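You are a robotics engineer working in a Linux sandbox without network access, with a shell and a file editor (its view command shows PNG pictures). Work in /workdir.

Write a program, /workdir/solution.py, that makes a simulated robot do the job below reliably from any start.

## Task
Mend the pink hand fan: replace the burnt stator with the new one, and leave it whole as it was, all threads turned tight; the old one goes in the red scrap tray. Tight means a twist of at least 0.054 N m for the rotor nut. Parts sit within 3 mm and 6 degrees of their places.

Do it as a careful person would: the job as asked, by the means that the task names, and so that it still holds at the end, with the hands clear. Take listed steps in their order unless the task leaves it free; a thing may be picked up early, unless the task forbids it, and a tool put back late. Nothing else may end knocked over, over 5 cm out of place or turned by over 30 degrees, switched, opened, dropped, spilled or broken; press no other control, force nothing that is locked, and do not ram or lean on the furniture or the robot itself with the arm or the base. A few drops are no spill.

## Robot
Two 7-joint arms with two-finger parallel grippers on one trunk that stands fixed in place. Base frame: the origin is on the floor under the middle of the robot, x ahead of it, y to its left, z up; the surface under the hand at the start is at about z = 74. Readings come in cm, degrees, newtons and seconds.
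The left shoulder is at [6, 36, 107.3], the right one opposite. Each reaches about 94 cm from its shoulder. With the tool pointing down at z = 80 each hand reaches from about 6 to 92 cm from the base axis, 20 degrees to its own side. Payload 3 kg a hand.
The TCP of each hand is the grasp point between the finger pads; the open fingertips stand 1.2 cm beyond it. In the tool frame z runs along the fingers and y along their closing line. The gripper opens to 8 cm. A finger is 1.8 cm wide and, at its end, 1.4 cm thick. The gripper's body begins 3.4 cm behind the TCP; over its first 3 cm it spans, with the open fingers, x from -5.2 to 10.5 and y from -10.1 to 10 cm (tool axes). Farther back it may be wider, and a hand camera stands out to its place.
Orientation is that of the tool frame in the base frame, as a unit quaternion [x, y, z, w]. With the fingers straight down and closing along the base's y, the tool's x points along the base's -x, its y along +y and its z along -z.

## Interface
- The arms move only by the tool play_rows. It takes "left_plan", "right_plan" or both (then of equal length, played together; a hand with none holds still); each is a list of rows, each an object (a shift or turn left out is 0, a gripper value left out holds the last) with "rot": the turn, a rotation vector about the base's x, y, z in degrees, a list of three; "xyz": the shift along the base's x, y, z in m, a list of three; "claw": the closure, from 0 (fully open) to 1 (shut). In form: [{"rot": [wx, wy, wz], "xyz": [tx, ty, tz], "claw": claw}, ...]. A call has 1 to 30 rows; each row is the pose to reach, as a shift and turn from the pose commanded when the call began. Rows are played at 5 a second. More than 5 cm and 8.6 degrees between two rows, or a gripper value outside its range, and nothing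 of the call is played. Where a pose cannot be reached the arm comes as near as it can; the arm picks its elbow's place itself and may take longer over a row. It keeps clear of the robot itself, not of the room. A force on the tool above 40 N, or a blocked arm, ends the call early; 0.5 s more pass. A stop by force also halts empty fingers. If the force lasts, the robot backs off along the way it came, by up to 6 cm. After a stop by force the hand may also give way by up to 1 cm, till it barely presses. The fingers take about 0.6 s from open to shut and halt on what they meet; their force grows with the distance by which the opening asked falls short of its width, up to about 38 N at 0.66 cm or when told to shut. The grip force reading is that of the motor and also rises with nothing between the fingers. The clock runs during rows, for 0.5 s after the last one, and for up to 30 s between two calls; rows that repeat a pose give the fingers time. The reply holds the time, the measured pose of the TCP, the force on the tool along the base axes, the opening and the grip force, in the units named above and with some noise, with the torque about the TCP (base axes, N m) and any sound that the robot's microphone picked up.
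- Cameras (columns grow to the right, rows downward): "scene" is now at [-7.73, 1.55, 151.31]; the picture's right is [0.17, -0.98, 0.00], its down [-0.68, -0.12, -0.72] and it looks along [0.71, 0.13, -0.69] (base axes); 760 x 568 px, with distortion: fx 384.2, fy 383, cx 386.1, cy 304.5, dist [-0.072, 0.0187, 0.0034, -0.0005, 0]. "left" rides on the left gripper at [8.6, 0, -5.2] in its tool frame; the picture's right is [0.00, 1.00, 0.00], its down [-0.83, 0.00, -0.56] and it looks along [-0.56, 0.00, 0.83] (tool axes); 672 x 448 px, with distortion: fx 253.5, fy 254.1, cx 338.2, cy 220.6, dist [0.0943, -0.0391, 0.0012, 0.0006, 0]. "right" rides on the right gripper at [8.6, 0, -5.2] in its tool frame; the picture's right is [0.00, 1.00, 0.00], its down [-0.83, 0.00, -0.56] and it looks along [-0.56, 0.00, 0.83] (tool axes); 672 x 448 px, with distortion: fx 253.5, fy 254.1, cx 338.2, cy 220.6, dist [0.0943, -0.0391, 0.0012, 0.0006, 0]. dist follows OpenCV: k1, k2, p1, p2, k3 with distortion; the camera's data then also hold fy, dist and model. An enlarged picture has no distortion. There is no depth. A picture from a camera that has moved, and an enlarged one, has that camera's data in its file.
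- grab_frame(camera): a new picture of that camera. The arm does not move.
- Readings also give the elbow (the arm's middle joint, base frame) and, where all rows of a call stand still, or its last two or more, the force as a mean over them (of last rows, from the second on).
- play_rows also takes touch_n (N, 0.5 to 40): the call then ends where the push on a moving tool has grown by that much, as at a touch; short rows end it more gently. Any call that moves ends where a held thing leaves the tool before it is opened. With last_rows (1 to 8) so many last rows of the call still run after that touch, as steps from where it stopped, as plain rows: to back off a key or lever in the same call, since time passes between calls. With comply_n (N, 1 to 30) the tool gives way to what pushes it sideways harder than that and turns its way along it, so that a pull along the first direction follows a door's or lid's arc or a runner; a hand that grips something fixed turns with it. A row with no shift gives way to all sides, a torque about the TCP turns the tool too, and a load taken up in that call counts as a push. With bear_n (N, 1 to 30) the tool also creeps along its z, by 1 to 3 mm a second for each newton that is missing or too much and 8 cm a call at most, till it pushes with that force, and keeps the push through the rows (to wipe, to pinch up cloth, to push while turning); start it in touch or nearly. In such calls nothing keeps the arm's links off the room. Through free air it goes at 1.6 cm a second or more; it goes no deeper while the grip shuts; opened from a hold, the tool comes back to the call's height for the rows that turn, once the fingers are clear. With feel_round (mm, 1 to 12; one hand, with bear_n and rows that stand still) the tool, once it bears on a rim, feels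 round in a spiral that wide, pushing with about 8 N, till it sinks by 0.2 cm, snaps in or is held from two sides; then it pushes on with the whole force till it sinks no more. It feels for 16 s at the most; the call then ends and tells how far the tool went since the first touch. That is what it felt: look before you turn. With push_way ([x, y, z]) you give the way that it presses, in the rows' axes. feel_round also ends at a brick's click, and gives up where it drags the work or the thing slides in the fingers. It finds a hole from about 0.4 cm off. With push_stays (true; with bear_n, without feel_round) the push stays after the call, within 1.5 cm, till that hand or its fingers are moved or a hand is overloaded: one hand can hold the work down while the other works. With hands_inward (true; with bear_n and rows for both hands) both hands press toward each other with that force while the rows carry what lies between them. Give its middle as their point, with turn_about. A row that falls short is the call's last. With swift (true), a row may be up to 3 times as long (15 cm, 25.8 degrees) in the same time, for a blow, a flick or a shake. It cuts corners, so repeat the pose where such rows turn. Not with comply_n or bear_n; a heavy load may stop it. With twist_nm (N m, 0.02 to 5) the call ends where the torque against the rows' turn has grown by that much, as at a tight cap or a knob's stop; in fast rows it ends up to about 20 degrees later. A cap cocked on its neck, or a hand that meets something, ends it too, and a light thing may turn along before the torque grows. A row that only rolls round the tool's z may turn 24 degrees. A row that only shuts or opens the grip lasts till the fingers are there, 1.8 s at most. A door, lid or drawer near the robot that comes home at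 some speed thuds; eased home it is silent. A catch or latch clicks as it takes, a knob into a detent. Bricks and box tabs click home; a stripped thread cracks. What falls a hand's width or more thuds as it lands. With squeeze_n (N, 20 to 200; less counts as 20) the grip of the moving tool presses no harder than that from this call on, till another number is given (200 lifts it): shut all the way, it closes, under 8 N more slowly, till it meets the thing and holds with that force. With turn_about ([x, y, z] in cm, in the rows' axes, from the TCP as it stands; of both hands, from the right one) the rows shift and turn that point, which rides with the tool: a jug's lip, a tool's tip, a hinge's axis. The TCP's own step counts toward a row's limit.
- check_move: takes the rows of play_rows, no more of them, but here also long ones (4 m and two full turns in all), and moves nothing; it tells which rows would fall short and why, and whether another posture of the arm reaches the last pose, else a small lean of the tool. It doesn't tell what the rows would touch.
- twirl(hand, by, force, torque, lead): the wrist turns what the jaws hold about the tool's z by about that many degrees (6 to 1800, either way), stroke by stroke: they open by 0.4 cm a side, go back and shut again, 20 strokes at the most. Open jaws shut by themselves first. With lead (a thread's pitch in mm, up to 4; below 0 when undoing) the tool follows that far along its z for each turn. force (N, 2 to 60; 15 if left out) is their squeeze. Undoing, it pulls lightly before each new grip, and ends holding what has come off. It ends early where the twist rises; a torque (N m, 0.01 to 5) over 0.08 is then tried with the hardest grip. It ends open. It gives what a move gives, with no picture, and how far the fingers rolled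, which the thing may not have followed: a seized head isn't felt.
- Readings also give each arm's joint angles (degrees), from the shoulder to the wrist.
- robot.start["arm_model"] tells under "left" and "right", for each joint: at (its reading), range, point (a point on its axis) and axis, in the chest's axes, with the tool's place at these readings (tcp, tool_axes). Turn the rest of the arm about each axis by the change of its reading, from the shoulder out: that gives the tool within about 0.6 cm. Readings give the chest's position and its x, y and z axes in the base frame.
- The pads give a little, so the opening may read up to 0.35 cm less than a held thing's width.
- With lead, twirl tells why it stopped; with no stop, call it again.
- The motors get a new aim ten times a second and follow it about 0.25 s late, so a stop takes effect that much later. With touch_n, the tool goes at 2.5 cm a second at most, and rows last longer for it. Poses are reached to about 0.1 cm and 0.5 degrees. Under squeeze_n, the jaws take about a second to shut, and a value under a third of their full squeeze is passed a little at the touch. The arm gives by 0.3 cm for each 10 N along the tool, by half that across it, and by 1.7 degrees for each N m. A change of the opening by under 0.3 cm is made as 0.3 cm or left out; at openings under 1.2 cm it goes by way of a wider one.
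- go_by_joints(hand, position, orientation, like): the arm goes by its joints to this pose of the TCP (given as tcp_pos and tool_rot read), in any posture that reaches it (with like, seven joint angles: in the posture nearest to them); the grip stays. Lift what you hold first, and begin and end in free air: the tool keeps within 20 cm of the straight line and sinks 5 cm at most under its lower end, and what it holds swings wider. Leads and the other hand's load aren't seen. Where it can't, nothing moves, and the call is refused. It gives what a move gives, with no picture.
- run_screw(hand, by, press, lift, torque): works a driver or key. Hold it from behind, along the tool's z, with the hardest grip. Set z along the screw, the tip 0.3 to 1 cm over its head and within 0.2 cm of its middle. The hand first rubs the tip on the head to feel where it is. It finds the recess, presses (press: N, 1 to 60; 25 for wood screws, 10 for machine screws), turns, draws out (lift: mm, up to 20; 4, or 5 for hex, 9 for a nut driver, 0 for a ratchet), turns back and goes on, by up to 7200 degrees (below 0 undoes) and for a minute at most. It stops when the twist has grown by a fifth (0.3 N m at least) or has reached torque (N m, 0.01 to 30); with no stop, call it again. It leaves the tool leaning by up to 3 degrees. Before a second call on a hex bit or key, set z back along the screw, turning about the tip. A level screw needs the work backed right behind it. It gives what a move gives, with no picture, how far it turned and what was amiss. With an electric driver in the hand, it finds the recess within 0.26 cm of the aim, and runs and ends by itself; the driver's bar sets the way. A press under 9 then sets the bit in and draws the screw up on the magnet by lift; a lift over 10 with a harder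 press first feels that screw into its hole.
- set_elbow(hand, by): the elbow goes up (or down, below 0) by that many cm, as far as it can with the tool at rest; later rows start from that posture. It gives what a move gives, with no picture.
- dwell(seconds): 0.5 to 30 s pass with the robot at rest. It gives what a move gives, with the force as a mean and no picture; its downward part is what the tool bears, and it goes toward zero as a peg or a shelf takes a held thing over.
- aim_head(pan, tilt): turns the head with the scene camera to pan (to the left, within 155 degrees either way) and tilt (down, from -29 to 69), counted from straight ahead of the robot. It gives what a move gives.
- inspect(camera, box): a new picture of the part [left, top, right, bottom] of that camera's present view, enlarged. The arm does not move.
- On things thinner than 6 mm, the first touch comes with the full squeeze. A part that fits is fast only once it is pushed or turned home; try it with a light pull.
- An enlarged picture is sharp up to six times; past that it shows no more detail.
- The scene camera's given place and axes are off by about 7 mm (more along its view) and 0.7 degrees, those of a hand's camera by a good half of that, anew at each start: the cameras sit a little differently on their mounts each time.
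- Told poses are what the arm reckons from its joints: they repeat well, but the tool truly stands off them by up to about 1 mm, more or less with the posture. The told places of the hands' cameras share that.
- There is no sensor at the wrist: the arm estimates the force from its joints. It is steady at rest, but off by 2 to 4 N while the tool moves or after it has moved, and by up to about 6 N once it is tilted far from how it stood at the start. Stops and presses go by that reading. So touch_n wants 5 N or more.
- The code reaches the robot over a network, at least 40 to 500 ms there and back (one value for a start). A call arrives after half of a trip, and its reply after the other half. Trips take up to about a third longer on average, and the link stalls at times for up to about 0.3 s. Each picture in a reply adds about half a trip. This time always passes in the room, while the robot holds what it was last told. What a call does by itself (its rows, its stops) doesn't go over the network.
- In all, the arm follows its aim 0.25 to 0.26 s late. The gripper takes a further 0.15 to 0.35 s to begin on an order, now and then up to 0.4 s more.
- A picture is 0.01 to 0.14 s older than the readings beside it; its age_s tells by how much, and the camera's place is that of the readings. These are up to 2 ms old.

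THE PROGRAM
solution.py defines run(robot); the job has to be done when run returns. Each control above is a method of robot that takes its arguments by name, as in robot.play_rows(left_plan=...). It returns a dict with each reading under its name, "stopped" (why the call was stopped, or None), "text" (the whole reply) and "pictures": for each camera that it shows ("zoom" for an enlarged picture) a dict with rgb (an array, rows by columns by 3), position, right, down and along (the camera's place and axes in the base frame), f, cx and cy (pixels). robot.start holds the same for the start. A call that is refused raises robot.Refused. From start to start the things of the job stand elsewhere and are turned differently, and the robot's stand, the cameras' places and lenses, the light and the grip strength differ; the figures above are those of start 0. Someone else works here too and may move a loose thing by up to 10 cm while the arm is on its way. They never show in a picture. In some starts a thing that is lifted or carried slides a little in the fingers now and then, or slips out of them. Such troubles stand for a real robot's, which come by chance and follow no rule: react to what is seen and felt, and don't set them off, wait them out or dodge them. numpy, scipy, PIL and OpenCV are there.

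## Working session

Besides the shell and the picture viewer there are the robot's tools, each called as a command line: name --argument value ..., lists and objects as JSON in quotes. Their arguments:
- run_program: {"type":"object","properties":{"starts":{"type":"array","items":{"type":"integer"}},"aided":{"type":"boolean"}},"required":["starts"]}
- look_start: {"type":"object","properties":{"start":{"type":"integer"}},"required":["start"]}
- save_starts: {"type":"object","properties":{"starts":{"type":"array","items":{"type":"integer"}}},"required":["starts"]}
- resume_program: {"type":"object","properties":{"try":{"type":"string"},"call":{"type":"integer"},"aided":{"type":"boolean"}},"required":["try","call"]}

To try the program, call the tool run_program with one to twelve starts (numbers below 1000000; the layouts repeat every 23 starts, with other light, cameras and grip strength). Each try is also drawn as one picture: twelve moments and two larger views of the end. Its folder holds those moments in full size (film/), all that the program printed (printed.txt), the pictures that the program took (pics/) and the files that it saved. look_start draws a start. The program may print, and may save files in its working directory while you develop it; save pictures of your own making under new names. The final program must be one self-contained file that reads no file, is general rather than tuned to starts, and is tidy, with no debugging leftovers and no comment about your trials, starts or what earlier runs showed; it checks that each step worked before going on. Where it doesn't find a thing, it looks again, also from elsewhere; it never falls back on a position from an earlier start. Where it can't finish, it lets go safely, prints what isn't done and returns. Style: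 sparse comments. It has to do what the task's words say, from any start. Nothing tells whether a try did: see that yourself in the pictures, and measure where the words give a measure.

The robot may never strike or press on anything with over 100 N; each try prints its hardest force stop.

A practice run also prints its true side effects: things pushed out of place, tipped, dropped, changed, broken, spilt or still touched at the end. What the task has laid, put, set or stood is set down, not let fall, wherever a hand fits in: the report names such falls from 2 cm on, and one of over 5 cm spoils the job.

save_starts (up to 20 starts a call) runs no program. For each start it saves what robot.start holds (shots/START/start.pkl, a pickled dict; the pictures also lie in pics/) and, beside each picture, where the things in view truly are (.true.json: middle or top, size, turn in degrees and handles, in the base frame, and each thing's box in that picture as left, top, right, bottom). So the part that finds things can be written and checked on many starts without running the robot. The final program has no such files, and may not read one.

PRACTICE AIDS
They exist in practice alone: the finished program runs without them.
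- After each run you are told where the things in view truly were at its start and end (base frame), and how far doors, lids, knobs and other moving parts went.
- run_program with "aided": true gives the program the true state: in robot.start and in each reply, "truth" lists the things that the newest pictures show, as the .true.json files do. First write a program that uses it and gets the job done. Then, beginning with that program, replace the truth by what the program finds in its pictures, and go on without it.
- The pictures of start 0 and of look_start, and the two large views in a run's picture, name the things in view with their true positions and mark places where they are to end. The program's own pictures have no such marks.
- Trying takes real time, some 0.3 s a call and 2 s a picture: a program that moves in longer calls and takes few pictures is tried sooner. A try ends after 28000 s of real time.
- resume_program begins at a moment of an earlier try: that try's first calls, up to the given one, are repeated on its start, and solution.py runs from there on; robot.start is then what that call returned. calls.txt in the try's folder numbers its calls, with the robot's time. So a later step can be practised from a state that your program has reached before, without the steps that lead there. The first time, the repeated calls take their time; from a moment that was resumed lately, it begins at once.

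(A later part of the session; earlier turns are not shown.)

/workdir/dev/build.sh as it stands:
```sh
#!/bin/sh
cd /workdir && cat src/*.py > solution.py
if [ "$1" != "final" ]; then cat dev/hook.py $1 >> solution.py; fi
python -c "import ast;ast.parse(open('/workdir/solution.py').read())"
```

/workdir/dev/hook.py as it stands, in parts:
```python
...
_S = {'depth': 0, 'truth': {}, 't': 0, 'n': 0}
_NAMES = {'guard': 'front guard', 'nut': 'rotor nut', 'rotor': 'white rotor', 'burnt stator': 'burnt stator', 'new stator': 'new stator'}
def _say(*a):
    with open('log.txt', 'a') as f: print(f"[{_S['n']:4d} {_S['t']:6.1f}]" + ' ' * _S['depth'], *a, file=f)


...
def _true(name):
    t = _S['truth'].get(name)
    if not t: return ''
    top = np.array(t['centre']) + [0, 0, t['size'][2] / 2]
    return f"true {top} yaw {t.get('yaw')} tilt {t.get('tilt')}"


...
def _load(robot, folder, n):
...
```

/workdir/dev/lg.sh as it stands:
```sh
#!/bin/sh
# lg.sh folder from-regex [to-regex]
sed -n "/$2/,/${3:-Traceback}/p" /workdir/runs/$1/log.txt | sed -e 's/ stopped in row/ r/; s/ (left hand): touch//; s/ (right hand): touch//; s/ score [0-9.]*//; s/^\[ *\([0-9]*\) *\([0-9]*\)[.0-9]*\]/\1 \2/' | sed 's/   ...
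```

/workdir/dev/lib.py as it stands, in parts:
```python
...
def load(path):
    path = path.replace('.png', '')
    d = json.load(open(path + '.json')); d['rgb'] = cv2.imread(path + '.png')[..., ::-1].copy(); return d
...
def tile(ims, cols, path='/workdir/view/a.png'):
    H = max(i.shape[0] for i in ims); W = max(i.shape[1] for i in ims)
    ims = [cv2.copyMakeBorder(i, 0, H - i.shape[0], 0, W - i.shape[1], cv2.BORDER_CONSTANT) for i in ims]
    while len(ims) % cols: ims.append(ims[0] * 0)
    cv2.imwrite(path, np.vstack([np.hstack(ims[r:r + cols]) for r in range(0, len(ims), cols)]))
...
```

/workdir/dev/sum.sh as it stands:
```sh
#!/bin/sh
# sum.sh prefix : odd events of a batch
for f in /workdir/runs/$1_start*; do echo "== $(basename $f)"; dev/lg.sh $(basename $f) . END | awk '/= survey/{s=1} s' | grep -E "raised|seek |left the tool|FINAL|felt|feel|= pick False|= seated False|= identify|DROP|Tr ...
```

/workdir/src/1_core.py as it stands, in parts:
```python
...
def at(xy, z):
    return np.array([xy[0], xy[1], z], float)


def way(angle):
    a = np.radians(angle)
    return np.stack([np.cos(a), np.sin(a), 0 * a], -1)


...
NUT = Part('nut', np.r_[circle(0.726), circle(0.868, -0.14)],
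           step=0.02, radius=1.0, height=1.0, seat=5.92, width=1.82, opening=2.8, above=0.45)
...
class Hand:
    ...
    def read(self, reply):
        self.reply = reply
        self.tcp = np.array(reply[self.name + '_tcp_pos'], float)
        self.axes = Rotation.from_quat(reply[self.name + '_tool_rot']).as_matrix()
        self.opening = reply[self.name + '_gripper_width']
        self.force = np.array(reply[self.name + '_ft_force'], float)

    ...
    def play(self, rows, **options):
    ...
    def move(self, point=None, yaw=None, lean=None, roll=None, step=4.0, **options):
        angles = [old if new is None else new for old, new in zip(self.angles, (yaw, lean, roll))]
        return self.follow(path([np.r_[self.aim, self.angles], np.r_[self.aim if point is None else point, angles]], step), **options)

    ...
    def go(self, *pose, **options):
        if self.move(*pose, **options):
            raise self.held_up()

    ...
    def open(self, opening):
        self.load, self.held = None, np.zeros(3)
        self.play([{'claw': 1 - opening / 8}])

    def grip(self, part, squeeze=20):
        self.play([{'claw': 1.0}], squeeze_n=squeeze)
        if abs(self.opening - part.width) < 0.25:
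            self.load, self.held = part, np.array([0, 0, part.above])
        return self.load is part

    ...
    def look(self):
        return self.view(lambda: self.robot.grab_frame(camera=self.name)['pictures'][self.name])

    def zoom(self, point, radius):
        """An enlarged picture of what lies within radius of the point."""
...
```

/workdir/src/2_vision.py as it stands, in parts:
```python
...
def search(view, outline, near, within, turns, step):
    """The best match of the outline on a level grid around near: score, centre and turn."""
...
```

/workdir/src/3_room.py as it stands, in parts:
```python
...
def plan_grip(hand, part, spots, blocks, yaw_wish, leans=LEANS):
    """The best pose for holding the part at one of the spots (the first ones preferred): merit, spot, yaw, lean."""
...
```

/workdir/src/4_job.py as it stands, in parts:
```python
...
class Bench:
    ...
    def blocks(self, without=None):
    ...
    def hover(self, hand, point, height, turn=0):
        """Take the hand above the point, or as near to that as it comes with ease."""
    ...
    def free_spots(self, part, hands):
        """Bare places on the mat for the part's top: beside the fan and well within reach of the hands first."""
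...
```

run_program --starts '[127,128,129,130,131,132,133,134,135,136,137]' --aided true

```text
start 127: the program ran to its end; ended at 610 s after 313 calls; force stops 0; side effects: none; picture: runs/037_start127/film.png
truly, at the start (base frame, cm): new stator middle [82.4, 27.4, 74.6], turned 87.0 degrees; white rotor middle [79.2, 16.0, 77.8], turned -90.0 degrees; front guard middle [79.0, 16.0, 79.6], turned -90.0 degrees; rework scrap top [77.0, -9.0, 74.4], turned -90.0 degrees; red scrap tray middle [77.0, -9.0, 75.5], turned -90.0 degrees; pink hand fan middle [74.8, 16.0, 77.2], turned -90.0 degrees; spare part peg middle [73.0, 33.0, 74.6], turned -90.0 degrees
truly, at the end (base frame, cm): white rotor middle [79.0, 16.1, 77.8], turned -90.0 degrees; front guard middle [78.8, 16.1, 79.6], turned -90.0 degrees; burnt stator middle [77.2, -9.0, 74.9], turned -104.0 degrees; rework scrap top [77.0, -9.0, 74.4], turned -90.0 degrees; spare part peg middle [73.0, 33.0, 74.6], turned -90.0 degrees
The fan is mended.

start 128: the program ran to its end; ended at 581 s after 306 calls; force stops 0; side effects: none; picture: runs/037_start128/film.png
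truly, at the start (base frame, cm): new stator middle [73.1, 13.3, 74.6], turned -169.0 degrees; white rotor middle [64.2, 16.0, 77.8], turned -90.0 degrees; front guard middle [64.0, 16.0, 79.6], turned -90.0 degrees; rework scrap top [62.0, -9.0, 74.4], turned -90.0 degrees; spare part peg middle [58.0, 33.0, 74.6], turned -90.0 degrees; red scrap tray middle [62.0, -9.0, 75.5], turned -90.0 degrees; pink hand fan middle [59.8, 16.0, 77.2], turned -90.0 degrees; leaflet middle [87.6, 21.5, 87.3], turned -93.0 degrees
truly, at the end (base frame, cm): new stator middle [64.0, 16.0, 77.2], turned -150.0 degrees; white rotor middle [64.2, 16.0, 77.8], turned -90.0 degrees; front guard middle [64.0, 16.0, 79.6], turned -89.0 degrees; burnt stator middle [62.1, -9.1, 74.9], turned -90.0 degrees; rework scrap top [62.0, -9.0, 74.4], turned -90.0 degrees; spare part peg middle [58.0, 33.0, 74.6], turned -90.0 degrees; pink hand fan middle [59.9, 16.1, 77.2], turned -90.0 degrees
The fan is mended.

start 129: the program ran to its end; ended at 664 s after 322 calls; force stops 0; side effects: none; picture: runs/037_start129/film.png
truly, at the start (base frame, cm): new stator middle [42.6, -0.5, 74.6], turned 147.0 degrees; white rotor middle [64.2, -4.0, 77.8], turned -90.0 degrees; front guard middle [64.0, -4.0, 79.6], turned -90.0 degrees; rework scrap top [62.0, -29.0, 74.4], turned -90.0 degrees; red scrap tray middle [62.0, -29.0, 75.5], turned -90.0 degrees; leaflet middle [86.3, 3.3, 87.3], turned -102.0 degrees; spare part peg middle [58.0, 13.0, 74.6], turned -90.0 degrees; pink hand fan middle [59.8, -4.0, 77.2], turned -90.0 degrees
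truly, at the end (base frame, cm): white rotor middle [63.9, -4.0, 77.8], turned -90.0 degrees; front guard middle [63.8, -4.0, 79.6], turned -96.0 degrees; burnt stator middle [62.2, -29.1, 74.9], turned -91.0 degrees; rework scrap top [62.0, -29.0, 74.4], turned -90.0 degrees; red scrap tray middle [62.0, -29.0, 75.5], turned -90.0 degrees; spare part peg middle [58.0, 13.0, 74.6], turned -90.0 degrees
The fan is mended.

start 130: the program ran to its end; ended at 599 s after 312 calls; force stops 0; side effects: none; picture: runs/037_start130/film.png
truly, at the start (base frame, cm): new stator middle [78.2, 30.0, 74.6], turned 135.0 degrees; white rotor middle [69.2, 16.0, 77.8], turned -90.0 degrees; front guard middle [69.0, 16.0, 79.6], turned -90.0 degrees; rework scrap top [67.0, -9.0, 74.4], turned -90.0 degrees; spare part peg middle [63.0, 33.0, 74.6], turned -90.0 degrees; pink hand fan middle [64.9, 16.0, 77.2], turned -90.0 degrees; red scrap tray middle [67.0, -9.0, 75.5], turned -90.0 degrees
truly, at the end (base frame, cm): white rotor middle [69.2, 15.8, 77.8], turned -91.0 degrees; rotor nut middle [69.0, 15.8, 79.4], turned -153.0 degrees; front guard middle [69.0, 15.8, 79.6], turned -90.0 degrees; burnt stator middle [67.0, -9.2, 74.9], turned -91.0 degrees; rework scrap top [67.0, -9.0, 74.4], turned -90.0 degrees; spare part peg middle [63.0, 33.0, 74.6], turned -90.0 degrees; pink hand fan middle [64.8, 15.9, 77.2], turned -91.0 degrees
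The fan is mended.

start 131: the program ran to its end; ended at 652 s after 331 calls; force stops 0; side effects: none; picture: runs/037_start131/film.png
truly, at the start (base frame, cm): new stator middle [63.9, 25.8, 74.6], turned -20.0 degrees; white rotor middle [69.2, 1.0, 77.8], turned -90.0 degrees; front guard middle [69.0, 1.0, 79.6], turned -90.0 degrees; rework scrap top [67.0, -24.0, 74.4], turned -90.0 degrees; spare part peg middle [63.0, 18.0, 74.6], turned -90.0 degrees; red scrap tray middle [67.0, -24.0, 75.5], turned -90.0 degrees; pink hand fan middle [64.8, 1.0, 77.2], turned -90.0 degrees
truly, at the end (base frame, cm): white rotor middle [69.1, 0.8, 77.8], turned -91.0 degrees; front guard middle [69.0, 0.9, 79.6], turned -91.0 degrees; burnt stator middle [66.9, -22.2, 74.9], turned -151.0 degrees; rework scrap top [67.0, -24.0, 74.4], turned -90.0 degrees; red scrap tray middle [67.0, -24.0, 75.5], turned -90.0 degrees; spare part peg middle [63.0, 18.0, 74.6], turned -90.0 degrees
The fan is mended.

start 132: the program ran to its end; ended at 781 s after 350 calls; force stops 0; side effects: none; picture: runs/037_start132/film.png
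truly, at the start (base frame, cm): new stator middle [68.4, 23.0, 74.6], turned -20.0 degrees; white rotor middle [74.2, -4.0, 77.8], turned -90.0 degrees; front guard middle [74.0, -4.0, 79.6], turned -90.0 degrees; rework scrap top [72.0, -29.0, 74.4], turned -90.0 degrees; spare part peg middle [68.0, 13.0, 74.6], turned -90.0 degrees; pink hand fan middle [69.8, -4.0, 77.2], turned -90.0 degrees; red scrap tray middle [72.0, -29.0, 75.5], turned -90.0 degrees
truly, at the end (base frame, cm): new stator middle [73.8, -4.1, 77.2], turned -30.0 degrees; white rotor middle [74.0, -4.2, 77.8], turned -91.0 degrees; front guard middle [73.9, -4.2, 79.6], turned -90.0 degrees; burnt stator middle [72.0, -29.1, 74.9], turned -91.0 degrees; rework scrap top [72.0, -29.0, 74.4], turned -90.0 degrees; red scrap tray middle [72.0, -29.0, 75.5], turned -90.0 degrees
The fan is mended.

start 133: the program ran to its end; ended at 699 s after 335 calls; force stops 0; side effects: none; picture: runs/037_start133/film.png
truly, at the start (base frame, cm): new stator middle [53.4, 16.6, 74.6], turned 30.0 degrees; white rotor middle [79.2, 11.0, 77.8], turned -90.0 degrees; front guard middle [79.0, 11.0, 79.6], turned -90.0 degrees; rework scrap top [77.0, -14.0, 74.4], turned -90.0 degrees; spare part peg middle [73.0, 28.0, 74.6], turned -90.0 degrees; pink hand fan middle [74.9, 11.0, 77.2], turned -90.0 degrees; red scrap tray middle [77.0, -14.0, 75.5], turned -90.0 degrees
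truly, at the end (base frame, cm): white rotor middle [79.1, 11.1, 77.8], turned -90.0 degrees; front guard middle [78.9, 11.1, 79.6], turned -90.0 degrees; burnt stator middle [75.9, -12.9, 74.9], turned -104.0 degrees; rework scrap top [77.0, -14.0, 74.4], turned -90.0 degrees; spare part peg middle [73.0, 28.0, 74.6], turned -90.0 degrees
The fan is mended.

start 134: the program ran to its end; ended at 615 s after 314 calls; force stops 0; side effects: none; picture: runs/037_start134/film.png
truly, at the start (base frame, cm): new stator middle [60.3, 21.0, 74.6], turned -3.0 degrees; white rotor middle [74.2, 6.0, 77.8], turned -90.0 degrees; front guard middle [74.0, 6.0, 79.6], turned -90.0 degrees; rework scrap top [72.0, -19.0, 74.4], turned -90.0 degrees; red scrap tray middle [72.0, -19.0, 75.5], turned -90.0 degrees; spare part peg middle [68.0, 23.0, 74.6], turned -90.0 degrees; pink hand fan middle [69.8, 6.0, 77.2], turned -90.0 degrees
truly, at the end (base frame, cm): white rotor middle [74.1, 5.9, 77.8], turned -89.0 degrees; front guard middle [73.9, 5.9, 79.6], turned -91.0 degrees; burnt stator middle [71.7, -19.1, 74.9], turned -104.0 degrees; rework scrap top [72.0, -19.0, 74.4], turned -90.0 degrees; spare part peg middle [68.0, 23.0, 74.6], turned -90.0 degrees
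The fan is mended.

start 135: the program ran to its end; ended at 710 s after 340 calls; force stops 0; side effects: none; picture: runs/037_start135/film.png
truly, at the start (base frame, cm): new stator middle [62.7, 13.8, 74.6], turned -85.0 degrees; white rotor middle [74.2, 1.0, 77.8], turned -90.0 degrees; front guard middle [74.0, 1.0, 79.6], turned -90.0 degrees; rework scrap top [72.0, -24.0, 74.4], turned -90.0 degrees; spare part peg middle [68.0, 18.0, 74.6], turned -90.0 degrees; pink hand fan middle [69.8, 1.0, 77.2], turned -90.0 degrees; red scrap tray middle [72.0, -24.0, 75.5], turned -90.0 degrees
truly, at the end (base frame, cm): new stator middle [73.8, 1.0, 77.2], turned -152.0 degrees; white rotor middle [74.0, 1.0, 77.8], turned -90.0 degrees; front guard middle [73.8, 1.0, 79.6], turned -90.0 degrees; burnt stator middle [72.2, -24.0, 74.9], turned -89.0 degrees; rework scrap top [72.0, -24.0, 74.4], turned -90.0 degrees; red scrap tray middle [72.0, -24.0, 75.5], turned -90.0 degrees; spare part peg middle [68.0, 18.0, 74.6], turned -90.0 degrees
The fan is mended.

start 136: the program ran to its end; ended at 606 s after 316 calls; force stops 0; side effects: none; picture: runs/037_start136/film.png
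truly, at the start (base frame, cm): new stator middle [70.0, -3.4, 74.6], turned 62.0 degrees; white rotor middle [74.2, 6.0, 77.8], turned -90.0 degrees; front guard middle [74.0, 6.0, 79.6], turned -90.0 degrees; rework scrap top [72.0, -19.0, 74.4], turned -90.0 degrees; red scrap tray middle [72.0, -19.0, 75.5], turned -90.0 degrees; spare part peg middle [68.0, 23.0, 74.6], turned -90.0 degrees; pink hand fan middle [69.8, 6.0, 77.2], turned -90.0 degrees
truly, at the end (base frame, cm): new stator middle [73.8, 6.1, 77.2], turned 150.0 degrees; white rotor middle [74.0, 6.1, 77.8], turned -90.0 degrees; front guard middle [73.8, 6.1, 79.6], turned -92.0 degrees; burnt stator middle [71.4, -19.0, 74.9], turned -119.0 degrees; rework scrap top [72.0, -19.0, 74.4], turned -90.0 degrees; spare part peg middle [68.0, 23.0, 74.6], turned -90.0 degrees
the guard slipped out of the fingers; looking for it
The fan is mended.

start 137: the program ran to its end; ended at 599 s after 309 calls; force stops 0; side effects: none; picture: runs/037_start137/film.png
truly, at the start (base frame, cm): new stator middle [48.0, 5.5, 74.6], turned 176.0 degrees; white rotor middle [69.2, 6.0, 77.8], turned -90.0 degrees; front guard middle [69.0, 6.0, 79.6], turned -90.0 degrees; rework scrap top [67.0, -19.0, 74.4], turned -90.0 degrees; red scrap tray middle [67.0, -19.0, 75.5], turned -90.0 degrees; spare part peg middle [63.0, 23.0, 74.6], turned -90.0 degrees; pink hand fan middle [64.8, 6.0, 77.2], turned -90.0 degrees
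truly, at the end (base frame, cm): white rotor middle [69.2, 6.1, 77.8], turned -90.0 degrees; front guard middle [69.1, 6.2, 79.6], turned -89.0 degrees; burnt stator middle [66.5, -19.1, 74.9], turned -120.0 degrees; rework scrap top [67.0, -19.0, 74.4], turned -90.0 degrees; spare part peg middle [63.0, 23.0, 74.6], turned -90.0 degrees; red scrap tray middle [67.0, -19.0, 75.5], turned -90.0 degrees
The fan is mended.
```

```bash
cd /workdir; cp -r src dev/src_v2; dev/sum.sh 037 150 | grep -v FINAL; dev/lg.sh 036_start118 "stand_back" END;  tail -3 runs/036_start118/calls.txt; dev/lg.sh 037_start136 "left the tool" "= identify True" | head -20; for f in runs/03[67]_start*; do python - $f <<'E'
import sys,re
L=open(sys.argv[1]+'/log.txt').read().split('\n')
out=[]
for i,l in enumerate(L):
    if re.search(r'\] +slide_on',l):
        n=0
        for m in L[i+1:]:
            if '= slide_on' in m: break
            n+= '= in_hand' in m
        out.append(n)
t=[int(l[1:5]) for l in L if re.search(r'take_hold|let_go',l)]
sh=[float(m[1]) for l in L for m in [re.search(r'share ([\d.]+)',l)] if m]
print(sys.argv[1][5:],out,'holds',len(t)//2,'tighten calls',t[-1]-t[-2],'min share',sorted(sh)[:3], [l.split(']')[-2][-12:] for l in L if 'heard: snap' in l], [l.split(']')[-2][-12:] for l in L if 'heard: pop' in l])
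E
done
```

```text
== 037_start127
== 037_start128
== 037_start129
159 348 seek rotor [ 75.67 -30.26 75.95]
164 355 = identify True 
164 355 = pick False 
== 037_start130
== 037_start131
== 037_start132
151 356 seek new stator [68.26 22.96 75.03]
157 372 = identify True 
157 372 = pick False 
== 037_start133
== 037_start134
== 037_start135
== 037_start136
54 115 ! r 14 (left hand): the held thing left the tool [58.39, 19.9, 79.62] [0.0, -0.4, 0.3]
54 115 raised Mishap the guard slipped out of the fingers
55 117 seek guard [58.39 19.9 79.62]
60 123 = identify True 
== 037_start137
340 669 stand_back
341 672 FINAL front gua [-0.1 0. 79.6] 0 t0 | rotor nut [-0.1 0. 79.4] -4 t0 | white rot [ 0.1 0. 77.8] 1 t0 | burnt sta [ -2. -24.9 74.9] 0 t0 | new stato [-0.1 0.1 77.2] -59 t0
341 672 END
339 669.4 s play_rows
340 669.8 s inspect
341 672.1 s play_rows
54 115 ! r 14 (left hand): the held thing left the tool [58.39, 19.9, 79.62] [0.0, -0.4, 0.3]
54 115 raised Mishap the guard slipped out of the fingers
54 115 recover guard [58.39 19.9 79.62]
55 117 seek guard [58.39 19.9 79.62]
58 121 identify guard [59.54 18.17 75.9 ] 1.50
60 123 = sight <[60.22 18.01 75.88] share 0.67> guard true [60.3 18. 76. ] yaw -91.0 tilt 0
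60 123 = identify True 
036_start115 [1, 1, 1] holds 2 tighten calls 42 min share [0.59, 0.64, 0.64] ['9, 0.8, 20.8'] ['7, 0.3, -0.3']
036_start116 [1, 1, 1] holds 2 tighten calls 36 min share [0.6, 0.6, 0.61] ['8, 1.9, 23.4'] ['.2, 0.9, 0.1']
036_start117 [1, 1, 1] holds 2 tighten calls 36 min share [0.17, 0.19, 0.2] ['0, 0.7, 20.7'] [', -1.3, -1.7']
036_start118 [1, 1, 1] holds 2 tighten calls 42 min share [0.52, 0.55, 0.6] [', -1.4, 19.0'] [', -0.7, -1.9']
036_start119 [2, 1, 1] holds 2 tighten calls 42 min share [0.47, 0.48, 0.51] ['0, 1.9, 19.7'] [', -0.6, -0.8']
036_start120 [1, 1, 1] holds 2 tighten calls 36 min share [0.08, 0.08, 0.1] ['7, 1.7, 19.6'] ['.1, 0.4, 0.1']
036_start121 [1, 1, 1] holds 2 tighten calls 42 min share [0.07, 0.45, 0.55] ['4, 2.2, 22.9'] ['7, 1.9, -0.1']
036_start122 [1, 1, 1] holds 2 tighten calls 54 min share [0.49, 0.57, 0.64] ['6, 2.0, 19.0'] ['3, -1.0, 0.0']
036_start123 [1, 1, 1] holds 2 tighten calls 42 min share [0.33, 0.53, 0.58] ['3, 1.0, 22.6'] ['2, 0.9, -1.7']
036_start124 [1, 1, 1] holds 2 tighten calls 78 min share [0.59, 0.6, 0.61] ['7, 2.2, 22.3'] ['2, 0.6, -1.3']
036_start125 [1, 1, 1] holds 2 tighten calls 36 min share [0.36, 0.51, 0.64] ['4, 0.9, 22.5'] ['1, -0.2, 1.4']
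036_start126 [1, 1, 1] holds 2 tighten calls 42 min share [0.53, 0.53, 0.61] ['7, 1.8, 21.7'] ['5, 0.5, -1.1']
037_start127 [1, 1, 1] holds 2 tighten calls 42 min share [0.56, 0.6, 0.61] ['7, 0.6, 20.9'] ['3, 0.6, -2.3']
037_start128 [1, 1, 1] holds 2 tighten calls 36 min share [0.52, 0.54, 0.57] ['5, 1.3, 22.9'] ['0, -0.7, 0.3']
037_start129 [1, 1, 1] holds 2 tighten calls 42 min share [0.05, 0.48, 0.49] [', -2.2, 20.0'] ['3, 0.4, -3.5']
037_start130 [1, 1, 1] holds 2 tighten calls 42 min share [0.49, 0.49, 0.57] ['5, 2.3, 22.0'] [', -0.3, -0.5']
037_start131 [1, 1, 1] holds 2 tighten calls 60 min share [0.41, 0.48, 0.57] ['3, 2.6, 24.6'] [', -0.2, -1.3']
037_start132 [1, 1, 1] holds 2 tighten calls 42 min share [0.12, 0.57, 0.57] [', -1.6, 19.9'] [', -3.3, -1.0']
037_start133 [1, 1, 1] holds 2 tighten calls 42 min share [0.09, 0.11, 0.14] ['5, 1.9, 21.2'] ['6, 0.4, -1.7']
037_start134 [1, 1, 1] holds 2 tighten calls 42 min share [0.51, 0.58, 0.59] ['6, 1.9, 22.8'] ['2, 0.0, -0.4']
037_start135 [1, 1, 1] holds 2 tighten calls 42 min share [0.38, 0.54, 0.55] ['3, 1.1, 20.7'] [', -0.4, -0.8']
037_start136 [1, 1, 1] holds 2 tighten calls 42 min share [0.45, 0.6, 0.65] ['3, 2.4, 23.6'] ['.2, 0.0, 0.9']
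037_start137 [2, 1, 1] holds 2 tighten calls 36 min share [0.36, 0.5, 0.57] ['7, 1.4, 23.4'] [', -0.9, -1.1']
```

```bash
cd /workdir; dev/lg.sh 037_start137 tighten_nut snap_on; cat > dev/x5.py <<'E'

def experiment(robot):
    job = _load(robot, '037_start137', N0)
    hand = job.worker
    def mom():
        r = robot.dwell(seconds=1.0)
        return r[hand.name + '_moment'][2]
    def lobes():
        robot.grab_frame(camera=hand.name); return _true('rotor nut')
    _say(lobes())
    y0 = job.heading - 185 * hand.side
    hand.go(at(job.axis, NUT.seat + 2.5), y0, opening=NUT.opening)
    hand.go(at(job.axis, NUT.seat + NUT.above), step=0.5)
    _say('free', [mom() for _ in range(4)])
    hand.grip(NUT, 25)
    _say('grip', [mom() for _ in range(3)], hand.reply['text'][-600:])
    for d in (-1, -2, -3, -5, -8, -12, -18, -25):
        hand.go(yaw=y0 + d)
        _say(d, hand.reply[hand.name + '_moment'], [mom() for _ in range(2)], lobes())
    for d in (-24, -23, -22, -21, -20, -18, -15, -10, -5, 0, 10, 20, 30):
        hand.go(yaw=y0 + d)
        _say(d, hand.reply[hand.name + '_moment'], [mom() for _ in range(2)], lobes())
E
n=$(grep -A60 tighten_nut runs/037_start137/log.txt | grep let_go | head -1 | cut -c2-5); echo $n; sed -i "s/N0/$n/" dev/x5.py; dev/build.sh dev/x5.py
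```

```text
223 445 tighten_nut
226 452 = find_axis [69.03 5.93 79. ] true [64.9 5.9 79.6] yaw -91.0 tilt 0
226 452 take_hold
233 474 ! r 12 [60.4, 5.91, 79.64] [-0.9, -0.6, -0.4]
262 518 let_go
270 534 = sight <[69.12 5.86 79.92] share 0.78> nut true [69. 5.8 79.9] yaw 90.0 tilt 0
270 534 = seated True 
270 534 snap_on guard
262
```

resume_program --try "037_start137" --call 262 --aided true

```text
start 137: the program ran to its end; ended at 622 s after 95 calls; force stops 0; side effects: rework fan is still touched; rework nut is still touched; picture: runs/038_start137/film.png
truly, at the start (base frame, cm): new stator middle [48.0, 5.5, 74.6], turned 176.0 degrees; white rotor middle [69.2, 6.0, 77.8], turned -90.0 degrees; front guard middle [69.0, 6.0, 79.6], turned -90.0 degrees; rework scrap top [67.0, -19.0, 74.4], turned -90.0 degrees; red scrap tray middle [67.0, -19.0, 75.5], turned -90.0 degrees; spare part peg middle [63.0, 23.0, 74.6], turned -90.0 degrees; pink hand fan middle [64.8, 6.0, 77.2], turned -90.0 degrees
truly, at the end (base frame, cm): white rotor middle [69.2, 5.8, 77.8], turned -92.0 degrees; rotor nut middle [69.0, 5.8, 79.4], turned 144.0 degrees; front guard middle [73.0, 29.8, 75.0], turned -91.0 degrees; burnt stator middle [66.5, -19.1, 74.9], turned -120.0 degrees; rework scrap top [67.0, -19.0, 74.4], turned -90.0 degrees; pink hand fan middle [64.9, 5.9, 77.2], turned -91.0 degrees; spare part peg middle [63.0, 23.0, 74.6], turned -90.0 degrees; leaflet middle [94.9, 7.2, 87.3], turned -82.0 degrees; red scrap tray middle [67.0, -19.0, 75.5], turned -90.0 degrees
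```

```bash
cd /workdir; cut -c1-200 runs/038_start137/log.txt | grep -v "^left_\|^right_\|^chest\|^head"
```

```text
[ 263    0.0] true [69.   5.8 79.9] yaw 90.0 tilt 0
[ 269  527.6] free [0.12, 0.12, 0.11, 0.12]
[ 273  533.8] grip [0.07, 0.08, 0.08] 36.01, 33.52, 119.9]
left joints allow a turn about the tool's z of: [80.0, -300.0]
[ 277  537.8] -1 [-0.07, 0.25, 0.14] [0.12, 0.12] true [69.   5.8 79.9] yaw 90.0 tilt 0
[ 281  542.0] -2 [-0.13, 0.22, 0.14] [0.13, 0.13] true [69.   5.8 79.9] yaw 90.0 tilt 0
[ 285  546.2] -3 [-0.17, 0.22, 0.08] [0.09, 0.07] true [69.   5.8 79.9] yaw 90.0 tilt 0
[ 289  550.3] -5 [-0.17, 0.12, 0.18] [0.18, 0.19] true [69.   5.8 79.9] yaw 90.0 tilt 0
[ 293  554.5] -8 [-0.24, 0.09, 0.25] [0.26, 0.24] true [69.   5.8 79.9] yaw 90.0 tilt 0
[ 297  558.7] -12 [-0.18, 0.11, 0.26] [0.26, 0.24] true [69.   5.8 79.9] yaw 89.0 tilt 0
[ 301  562.8] -18 [-0.1, 0.08, 0.35] [0.35, 0.33] true [69.   5.8 79.9] yaw 89.0 tilt 0
[ 305  567.5] -25 [0.0, 0.1, 0.17] [0.16, 0.17] true [69.   5.8 79.9] yaw 89.0 tilt 0
[ 309  571.7] -24 [-0.07, 0.08, 0.04] [0.03, 0.03] true [69.   5.8 79.9] yaw 91.0 tilt 0
[ 313  575.9] -23 [-0.03, 0.08, 0.0] [0.0, 0.0] true [69.   5.8 79.9] yaw 91.0 tilt 0
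[ 317  580.0] -22 [-0.04, 0.05, 0.07] [0.07, 0.08] true [69.   5.8 79.9] yaw 92.0 tilt 0
[ 321  584.2] -21 [0.0, 0.1, 0.04] [0.03, 0.04] true [69.   5.8 79.9] yaw 93.0 tilt 0
[ 325  588.4] -20 [-0.11, 0.15, 0.01] [0.01, 0.02] true [69.   5.8 79.9] yaw 94.0 tilt 0
[ 329  592.5] -18 [-0.01, 0.07, -0.02] [-0.02, -0.01] true [69.   5.8 79.9] yaw 96.0 tilt 0
[ 333  596.7] -15 [-0.01, 0.11, 0.01] [0.03, 0.03] true [69.   5.8 79.9] yaw 99.0 tilt 0
[ 337  600.9] -10 [-0.04, 0.06, 0.0] [-0.01, -0.01] true [69.   5.8 79.9] yaw 104.0 tilt 0
[ 341  605.0] -5 [0.0, -0.03, 0.03] [0.03, 0.02] true [69.   5.8 79.9] yaw 109.0 tilt 0
[ 345  609.2] 0 [-0.06, 0.02, 0.06] [0.06, 0.05] true [69.   5.8 79.9] yaw 114.0 tilt 0
[ 349  613.5] 10 [-0.11, 0.09, 0.04] [0.05, 0.05] true [69.   5.8 79.9] yaw 124.0 tilt 0
[ 353  617.9] 20 [-0.12, 0.07, 0.12] [0.11, 0.12] true [69.   5.8 79.9] yaw 134.0 tilt 0
[ 357  622.3] 30 [-0.07, -0.01, 0.04] [0.06, 0.07] true [69.   5.8 79.9] yaw 144.0 tilt 0
[ 357  622.3] FINAL front gua [ 4. 24. 75.] 0 t0 | rotor nut [-0.  -0.  79.4] 235 t0 | white rot [ 0.2 -0.  77.8] -1 t0 | burnt sta [ -2.5 -24.9  74.9] -29 t0 | new stato [-0.  -0.  77.2] 239 t0
[ 357  622.3] END
```

```bash
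cd /workdir; for f in 8 19 110; do dev/lg.sh 035_start$f survey END | tail -70 | grep "identify.*\[" | tr '\n' ';' | sed 's/identify//g; s/new stator//g; s/1.50//g' | cut -c1-900; echo; done
```

```text
174 369   [62.32 7.63 78.03] 5 3 0;176 372   [62.32 7.63 78.03] 5 3 -160;178 381   [62.32 7.63 78.03] 5 3 -80;183 395   [94.27 29.98 75.03] ;185 399   [ 57.67 -13.22 75.03] ;187 405   [ 58.12 -28.22 75.03] ;191 414   [ 56.32 -25.37 75.03] ;193 420   [ 68.17 -14.87 75.03] ;197 427   [ 66.37 -27.62 75.03] ;201 437   [ 55.57 -27.02 75.03] ;203 444   [ 55.57 -14.57 75.03] ;205 447   [ 64.57 -27.02 75.03] ;209 454   [ 57.52 -19.82 75.03] ;211 457   [ 62.92 -13.22 75.03] ;215 467   [ 17.32 -35.42 75.03] ;

109 235  nut [64.03 12.06 78. ] 5 3 0;112 239  nut [64.03 12.06 78. ] 5 3 -160;115 249  nut [64.03 12.06 78. ] 5 3 -80;119 263  nut [67.16 18.81 75. ] ;121 266  nut [55.66 1.81 75. ] ;123 269  nut [56.03 9.06 75. ] ;127 279  nut [ 74.78 -13.19 75. ] ;129 285  nut [ 68.16 -13.19 75. ] ;133 293  nut [ 78.41 -22.69 75. ] ;135 297  nut [60.41 15.44 75. ] ;139 308  nut [71.53 -2.94 75. ] ;141 314  nut [73.41 -3.06 75. ] ;145 319  nut [ 68.66 -27.94 75. ] ;149 329  nut [ 66.78 -27.19 75. ] ;151 336  nut [ 77.66 -13.44 75. ] ;155 344  nut [45.16 4.31 75. ] ;157 347  nut [45.16 12.81 75. ] ;163 363  nut [ 27.28 -18.31 75. ] ;167 373  nut [ 26.91 -32.94 75. ] ;

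50 103   [53.44 16.5 75.03] ;145 321  rotor [67.04 1.63 78.95] 5 3 0;147 324  rotor [67.04 1.63 78.95] 5 3 -160;149 335  rotor [67.04 1.63 78.95] 5 3 -80;154 353  rotor [ 75.59 -10.07 75.95] ;156 356  rotor [ 74.69 -16.82 75.95] ;158 358  rotor [72.44 4.33 75.95] ;162 368  rotor [67.04 14.68 75.95] ;166 379  rotor [ 75.59 -19.07 75.95] ;172 395  rotor [ 30.59 -22.67 75.95] ;174 398  rotor [ 29.24 -15.02 75.95] ;178 407  rotor [ 30.59 -10.07 75.95] ;180 413  rotor [ 31.49 -29.42 75.95] ;
```

```bash
cd /workdir; cat > dev/xdata.py <<'E'

def experiment(robot):
    job = _load(robot, FOLDER, N0)
    hand = job.worker
    rng = np.random.default_rng(SEED)
    def tr(part):
        robot.grab_frame(camera='scene'); robot.grab_frame(camera=hand.name)
        return _S['truth'][_NAMES[part.name]]
    def blind(part):
        t = tr(part); c = np.array(t['centre'])
        for yaw in (0, -60 * hand.side, -120 * hand.side):
            z = max(t['foot_top_z'][1] + 0.4 if part.radius > 2 else t['foot_top_z'][0] + 1.45, 75.4)
            if part.radius > 2 and t['tilt'] > 3: z = c[2] + 1.4
            hand.open(part.opening + (1 if c[2] < 76.5 or part.radius > 2 else 0))
            hand.go(at(hand.aim, 86)); hand.go(at(c, 86), yaw); hand.go(at(c, z + 3))
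            hand.move(at(c, z), step=0.4, touch_n=6)
            hand.play([{'claw': 1.0}], squeeze_n=20)
            w = hand.opening
            hand.move(at(c, 84), step=0.6)
            if hand.opening > 0.6 and abs(w - hand.opening) < 0.3: return True
        return False
    n = 0
    for part, kinds in PLAN:
        for kind in kinds:
            if not blind(part): _say('lost', part.name); break
            b = rng.uniform(0, 360)
            if kind == 'mat':
                spots = job.free_spots(NUT, [hand]); target = spots[rng.integers(len(spots))]; z = 81.5
            elif kind == 'plate': target = job.axis + rng.uniform(-9, -5) * way(0) + rng.choice([-1, 1]) * 5 * way(90); z = 81.8
            elif kind == 'edge': target = job.axis + rng.uniform(5, 8) * way(rng.choice([-1, 1]) * rng.uniform(50, 150)); z = 82.6
            else: target = job.axis + rng.uniform(0.7, 3) * way(b); z = 82.6 if part.radius > 2 else 81.6
            v = (1.8 if kind == 'mat' else 0.4) * way(b + 90)
            hand.go(at(target - 4 * v, 84), 0); hand.go(at(target - 4 * v, z))
            w = hand.opening
            hand.play([{'xyz': (k * v / 100).tolist(), 'claw': 1.0 if k < 3 else 1 - (w + 0.7) / 8} for k in range(1, 7)])
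            hand.aim = hand.tcp
            hand.go(at(hand.aim, 87), opening=8)
            t = tr(part); near = at(np.array(t['centre']) + rng.uniform(-2.5, 2.5, 3), 76)
            views = []
            for turn in (-180, -90, 0):
                try: job.hover(hand, near, 13, turn)
                except Trouble: continue
                views += [hand.zoom(near, 7 + 2 * (part.radius > 2)).picture]
            job.hover(hand, near + 4 * way(b), 20); wide = hand.look().picture
            t = tr(part)
            _say(n, part.name, kind, t['centre'], t['tilt'])
            pickle.dump(dict(part=part.name, kind=kind, near=near, views=views, wide=wide, truth=t, error=hand.error, axis=job.axis, heading=job.heading, all=dict(_S['truth'])), open(f'drop{n}.pkl', 'wb'))
            n += 1
        job.lies[part] = at(tr(part)['centre'], 76)
E
cat > dev/mk.sh <<'E'
#!/bin/sh
# mk.sh xfile folder regex [extra python]
cd /workdir
n=$(grep -E "$3" runs/$2/log.txt | head -1 | cut -c2-5 | tr -d ' ')
{ echo; echo "FOLDER, N0 = '$2', $n"; echo "$4"; cat $1; } > /tmp/x.py
dev/build.sh /tmp/x.py; echo call $n
E
chmod +x dev/mk.sh; dev/mk.sh dev/xdata.py 037_start137 "fit new stator" "SEED=1; PLAN=[(NUT,['mat']*4+['plate']*2),(ROTOR,['edge','basket','edge','basket','mat']),(GUARD,['edge','basket','edge','mat']),(NEW,['mat']*4+['plate']*2+['basket']*3)]"
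```

```text
call 130
```

resume_program --try "037_start137" --call 130 --aided true

```text
start 137: the program ran to its end; ended at 277 s after 2 calls; force stops 0; side effects: none; picture: runs/039_start137/film.png
truly, at the start (base frame, cm): new stator middle [48.0, 5.5, 74.6], turned 176.0 degrees; white rotor middle [69.2, 6.0, 77.8], turned -90.0 degrees; front guard middle [69.0, 6.0, 79.6], turned -90.0 degrees; rework scrap top [67.0, -19.0, 74.4], turned -90.0 degrees; red scrap tray middle [67.0, -19.0, 75.5], turned -90.0 degrees; spare part peg middle [63.0, 23.0, 74.6], turned -90.0 degrees; pink hand fan middle [64.8, 6.0, 77.2], turned -90.0 degrees
truly, at the end (base frame, cm): new stator middle [48.0, 5.5, 74.6], turned 176.0 degrees; white rotor middle [53.2, 21.8, 75.0], turned -91.0 degrees; rotor nut middle [71.1, 19.8, 74.5], turned 67.0 degrees; front guard middle [73.0, 29.8, 75.0], turned -91.0 degrees; burnt stator middle [66.5, -19.1, 74.9], turned -120.0 degrees; rework scrap top [67.0, -19.0, 74.4], turned -90.0 degrees; red scrap tray middle [67.0, -19.0, 75.5], turned -90.0 degrees; pink hand fan middle [64.9, 5.8, 77.2], turned -91.0 degrees; leaflet middle [94.9, 7.2, 87.3], turned -82.0 degrees; spare part peg middle [63.0, 23.0, 74.6], turned -90.0 degrees
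EXC KeyError 'rotor nut' ['experiment', 'blind', 'tr']
```

```bash
cd /workdir; python - <<'E'
p='dev/xdata.py'; s=open(p).read()
s=s.replace("""        robot.grab_frame(camera='scene'); robot.grab_frame(camera=hand.name)
        return _S['truth'][_NAMES[part.name]]
""","""        _S['truth'].pop(_NAMES[part.name], None)
        robot.grab_frame(camera=hand.name)
        for p, turn in ((job.lies[part], 0), (job.lies[part], -180), (job.axis, 0)):
            if _NAMES[part.name] in _S['truth']: break
            job.hover(hand, p, 20, turn); robot.grab_frame(camera=hand.name)
        t = _S['truth'][_NAMES[part.name]]
        job.lies[part] = at(t['centre'], 76)
        return t
""")
open(p,'w').write(s)
E
dev/mk.sh dev/xdata.py 037_start137 "fit new stator" "SEED=1; PLAN=[(NUT,['mat']*4+['plate']*2),(ROTOR,['edge','basket','edge','basket','mat']),(GUARD,['edge','basket','edge','mat']),(NEW,['mat']*4+['plate']*2+['basket']*3)]"
```

```text
call 130
```

resume_program --try "037_start137" --call 130 --aided true

```text
start 137: the program ran to its end; ended at 500 s after 126 calls; force stops 1, the hardest at 40 N; side effects: rework fan is still touched; picture: runs/040_start137/film.png
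truly, at the start (base frame, cm): new stator middle [48.0, 5.5, 74.6], turned 176.0 degrees; white rotor middle [69.2, 6.0, 77.8], turned -90.0 degrees; front guard middle [69.0, 6.0, 79.6], turned -90.0 degrees; rework scrap top [67.0, -19.0, 74.4], turned -90.0 degrees; red scrap tray middle [67.0, -19.0, 75.5], turned -90.0 degrees; spare part peg middle [63.0, 23.0, 74.6], turned -90.0 degrees; pink hand fan middle [64.8, 6.0, 77.2], turned -90.0 degrees
truly, at the end (base frame, cm): new stator middle [48.0, 5.5, 74.6], turned 176.0 degrees; white rotor middle [53.2, 21.8, 75.0], turned -91.0 degrees; rotor nut middle [61.2, 3.0, 75.3], turned -116.0 degrees; front guard middle [73.0, 29.8, 75.0], turned -91.0 degrees; burnt stator middle [66.5, -19.1, 74.9], turned -120.0 degrees; rework scrap top [67.0, -19.0, 74.4], turned -90.0 degrees; pink hand fan middle [65.0, 6.1, 77.2], turned -90.0 degrees; spare part peg middle [63.0, 23.0, 74.6], turned -90.0 degrees; red scrap tray middle [67.0, -19.0, 75.5], turned -90.0 degrees; leaflet middle [94.9, 7.2, 87.3], turned -82.0 degrees
EXC Trouble the left hand was held up: stopped in row 2 (left hand): the force on the tool passed its limit at 40 N (the readings are from after the stop); the commanded pose is now the measured one ['experiment', 'blind', 'go']
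```

```bash
cd /workdir; grep -v "  !" runs/040_start137/log.txt | cut -c1-150
```

```text
[ 153  318.6] 0 nut mat [51.7, -13.3, 74.5] 0
[ 176  359.4] 1 nut mat [47.6, -8.9, 74.5] 0
[ 198  399.4] 2 nut mat [53.6, 32.3, 74.5] 0
[ 221  440.6] 3 nut mat [56.5, -11.1, 74.5] 180
[ 244  482.0] 4 nut plate [61.2, 3.0, 75.3] 0
[ 256  500.1] Traceback (most recent call last):
  File "solution.py", line 1303, in run
    globals().get('experiment', _run)(_Robot(robot))
    ~~~~~~~~~~~~~~~~~~~~~~~~~~~~~~~~~^^^^^^^^^^^^^^^
  File "solution.py", line 1345, in experiment
    if not blind(part): _say('lost', part.name); break
           ~~~~~^^^^^^
  File "solution.py", line 1335, in blind
    hand.go(at(hand.aim, 86)); hand.go(at(c, 86), yaw); hand.go(at(c, z + 3))
                                                        ~~~~~~~^^^^^^^^^^^^^^
  File "solution.py", line 214, in go
    raise self.held_up()
<run_path>.Trouble: the left hand was held up: stopped in row 2 (left hand): the force on the tool passed its limit at 40 N (the readings are from aft

[ 256  500.1] FINAL front gua [ 3.8 23.7 75. ] -1 t0 | rotor nut [-8.  -3.1 75.3] -26 t0 | white rot [-16.   15.7  75. ] -1 t0 | burnt sta [ -2.7 -25.
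[ 256  500.1] END
```

```bash
cd /workdir; python - <<'E'
p='dev/xdata.py'; s=open(p).read()
a=s.index("        for yaw in (0, -60"); b=s.index("            hand.play([{'claw': 1.0}], squeeze_n=20)")
s=s[:a]+"""        for wish in (0, -60 * hand.side, -120 * hand.side):
            z = t['foot_top_z'][0] + 1.45 if part.radius < 2 else c[2] + 1.45
            _, spot, yaw, _ = plan_grip(hand, part, [at(c, z - part.above)], job.blocks(without=part), wish, leans=[0])
            if spot is None: return False
            hand.open(part.opening + (0.5 if c[2] < 76 or part.radius > 2 else 0))
            hand.go(at(hand.aim, 86)); hand.go(at(c, 86), yaw); hand.go(at(c, max(z + 2, 81.5)))
            hand.move(at(c, z), step=0.4, touch_n=6)
"""+s[b:]
open(p,'w').write(s)
E
dev/mk.sh dev/xdata.py 037_start137 "fit new stator" "SEED=2; PLAN=[(ROTOR,['edge','basket','edge','basket','mat']),(GUARD,['edge','basket','edge','mat']),(NUT,['mat']*4+['plate']),(NEW,['mat']*5+['basket']*3)]"
```

```text
call 130
```

resume_program --try "037_start137" --call 130 --aided true

```text
start 137: the program ran to its end; ended at 1071 s after 444 calls; force stops 0; side effects: none; picture: runs/041_start137/film.png
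truly, at the start (base frame, cm): new stator middle [48.0, 5.5, 74.6], turned 176.0 degrees; white rotor middle [69.2, 6.0, 77.8], turned -90.0 degrees; front guard middle [69.0, 6.0, 79.6], turned -90.0 degrees; rework scrap top [67.0, -19.0, 74.4], turned -90.0 degrees; red scrap tray middle [67.0, -19.0, 75.5], turned -90.0 degrees; spare part peg middle [63.0, 23.0, 74.6], turned -90.0 degrees; pink hand fan middle [64.8, 6.0, 77.2], turned -90.0 degrees
truly, at the end (base frame, cm): new stator middle [69.1, 3.1, 76.7], turned 139.0 degrees; white rotor middle [79.7, 12.6, 75.0], turned 80.0 degrees; rotor nut middle [61.5, 9.1, 75.8], turned 37.0 degrees; front guard middle [62.6, 33.2, 75.0], turned 104.0 degrees; burnt stator middle [66.5, -19.1, 74.9], turned -120.0 degrees; rework scrap top [67.0, -19.0, 74.4], turned -90.0 degrees; pink hand fan middle [65.7, 3.6, 77.7], turned -60.0 degrees; red scrap tray middle [67.0, -19.0, 75.5], turned -90.0 degrees; leaflet middle [94.9, 7.2, 87.3], turned -82.0 degrees; spare part peg middle [63.0, 23.0, 74.6], turned -90.0 degrees
```

```bash
cd /workdir; grep -v "  !" runs/041_start137/log.txt | cut -c1-150
```

```text
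[ 153  317.6] 0 rotor edge [72.7, -0.4, 77.2] 53
[ 176  356.6] 1 rotor basket [69.8, 6.4, 78.6] 55
[ 206  410.7] 2 rotor edge [79.8, 12.8, 75.0] 180
[ 228  452.1] lost rotor
[ 252  492.1] 3 guard edge [68.0, -0.2, 77.7] 47
[ 275  533.6] 4 guard basket [69.6, 4.5, 80.2] 7
[ 298  571.0] 5 guard edge [65.6, -4.2, 75.4] 7
[ 320  611.3] 6 guard mat [62.6, 33.2, 75.0] 0
[ 344  655.1] 7 nut mat [48.8, 19.4, 74.5] 0
[ 366  696.2] 8 nut mat [53.0, 26.5, 74.5] 0
[ 389  737.0] 9 nut mat [47.1, 18.5, 74.5] 0
[ 411  778.2] 10 nut mat [75.8, 33.4, 74.5] 0
[ 434  819.0] 11 nut plate [61.5, 9.1, 75.8] 90
[ 458  860.0] 12 new stator mat [49.1, 22.9, 74.6] 0
[ 481  902.8] 13 new stator mat [51.5, -9.6, 74.6] 0
[ 504  945.4] 14 new stator mat [45.2, 18.4, 74.6] 0
[ 527  987.4] 15 new stator mat [54.2, -7.9, 74.6] 0
[ 549 1029.4] 16 new stator mat [71.3, 27.4, 74.6] 0
[ 572 1070.2] 17 new stator basket [69.1, 3.1, 76.7] 139
[ 573 1070.2] lost new stator
[ 574 1070.2] FINAL front gua [-6.7 27.5 75. ] 164 t0 | rotor nut [-7.8  3.4 75.8] 97 t90 | white rot [10.4  6.9 75. ] 140 t180 | burnt sta [ -2.8 -24
[ 574 1070.2] END
```

```bash
cd /workdir; cat > dev/t23.py <<'E'
exec(open('/workdir/dev/lib.py').read())
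ims=[]
for f,n in (('041',0),('041',1),('041',3),('041',11),('041',17),('040',3)):
    d=pickle.load(open(f'runs/{f}_start137/drop{n}.pkl','rb'))
    for p in d['views']: ims.append(cv2.resize(p['rgb'][...,::-1],None,fx=0.66,fy=0.66,interpolation=cv2.INTER_AREA))
tile(ims,3)
E
python dev/t23.py
```

```text
(no output)
```

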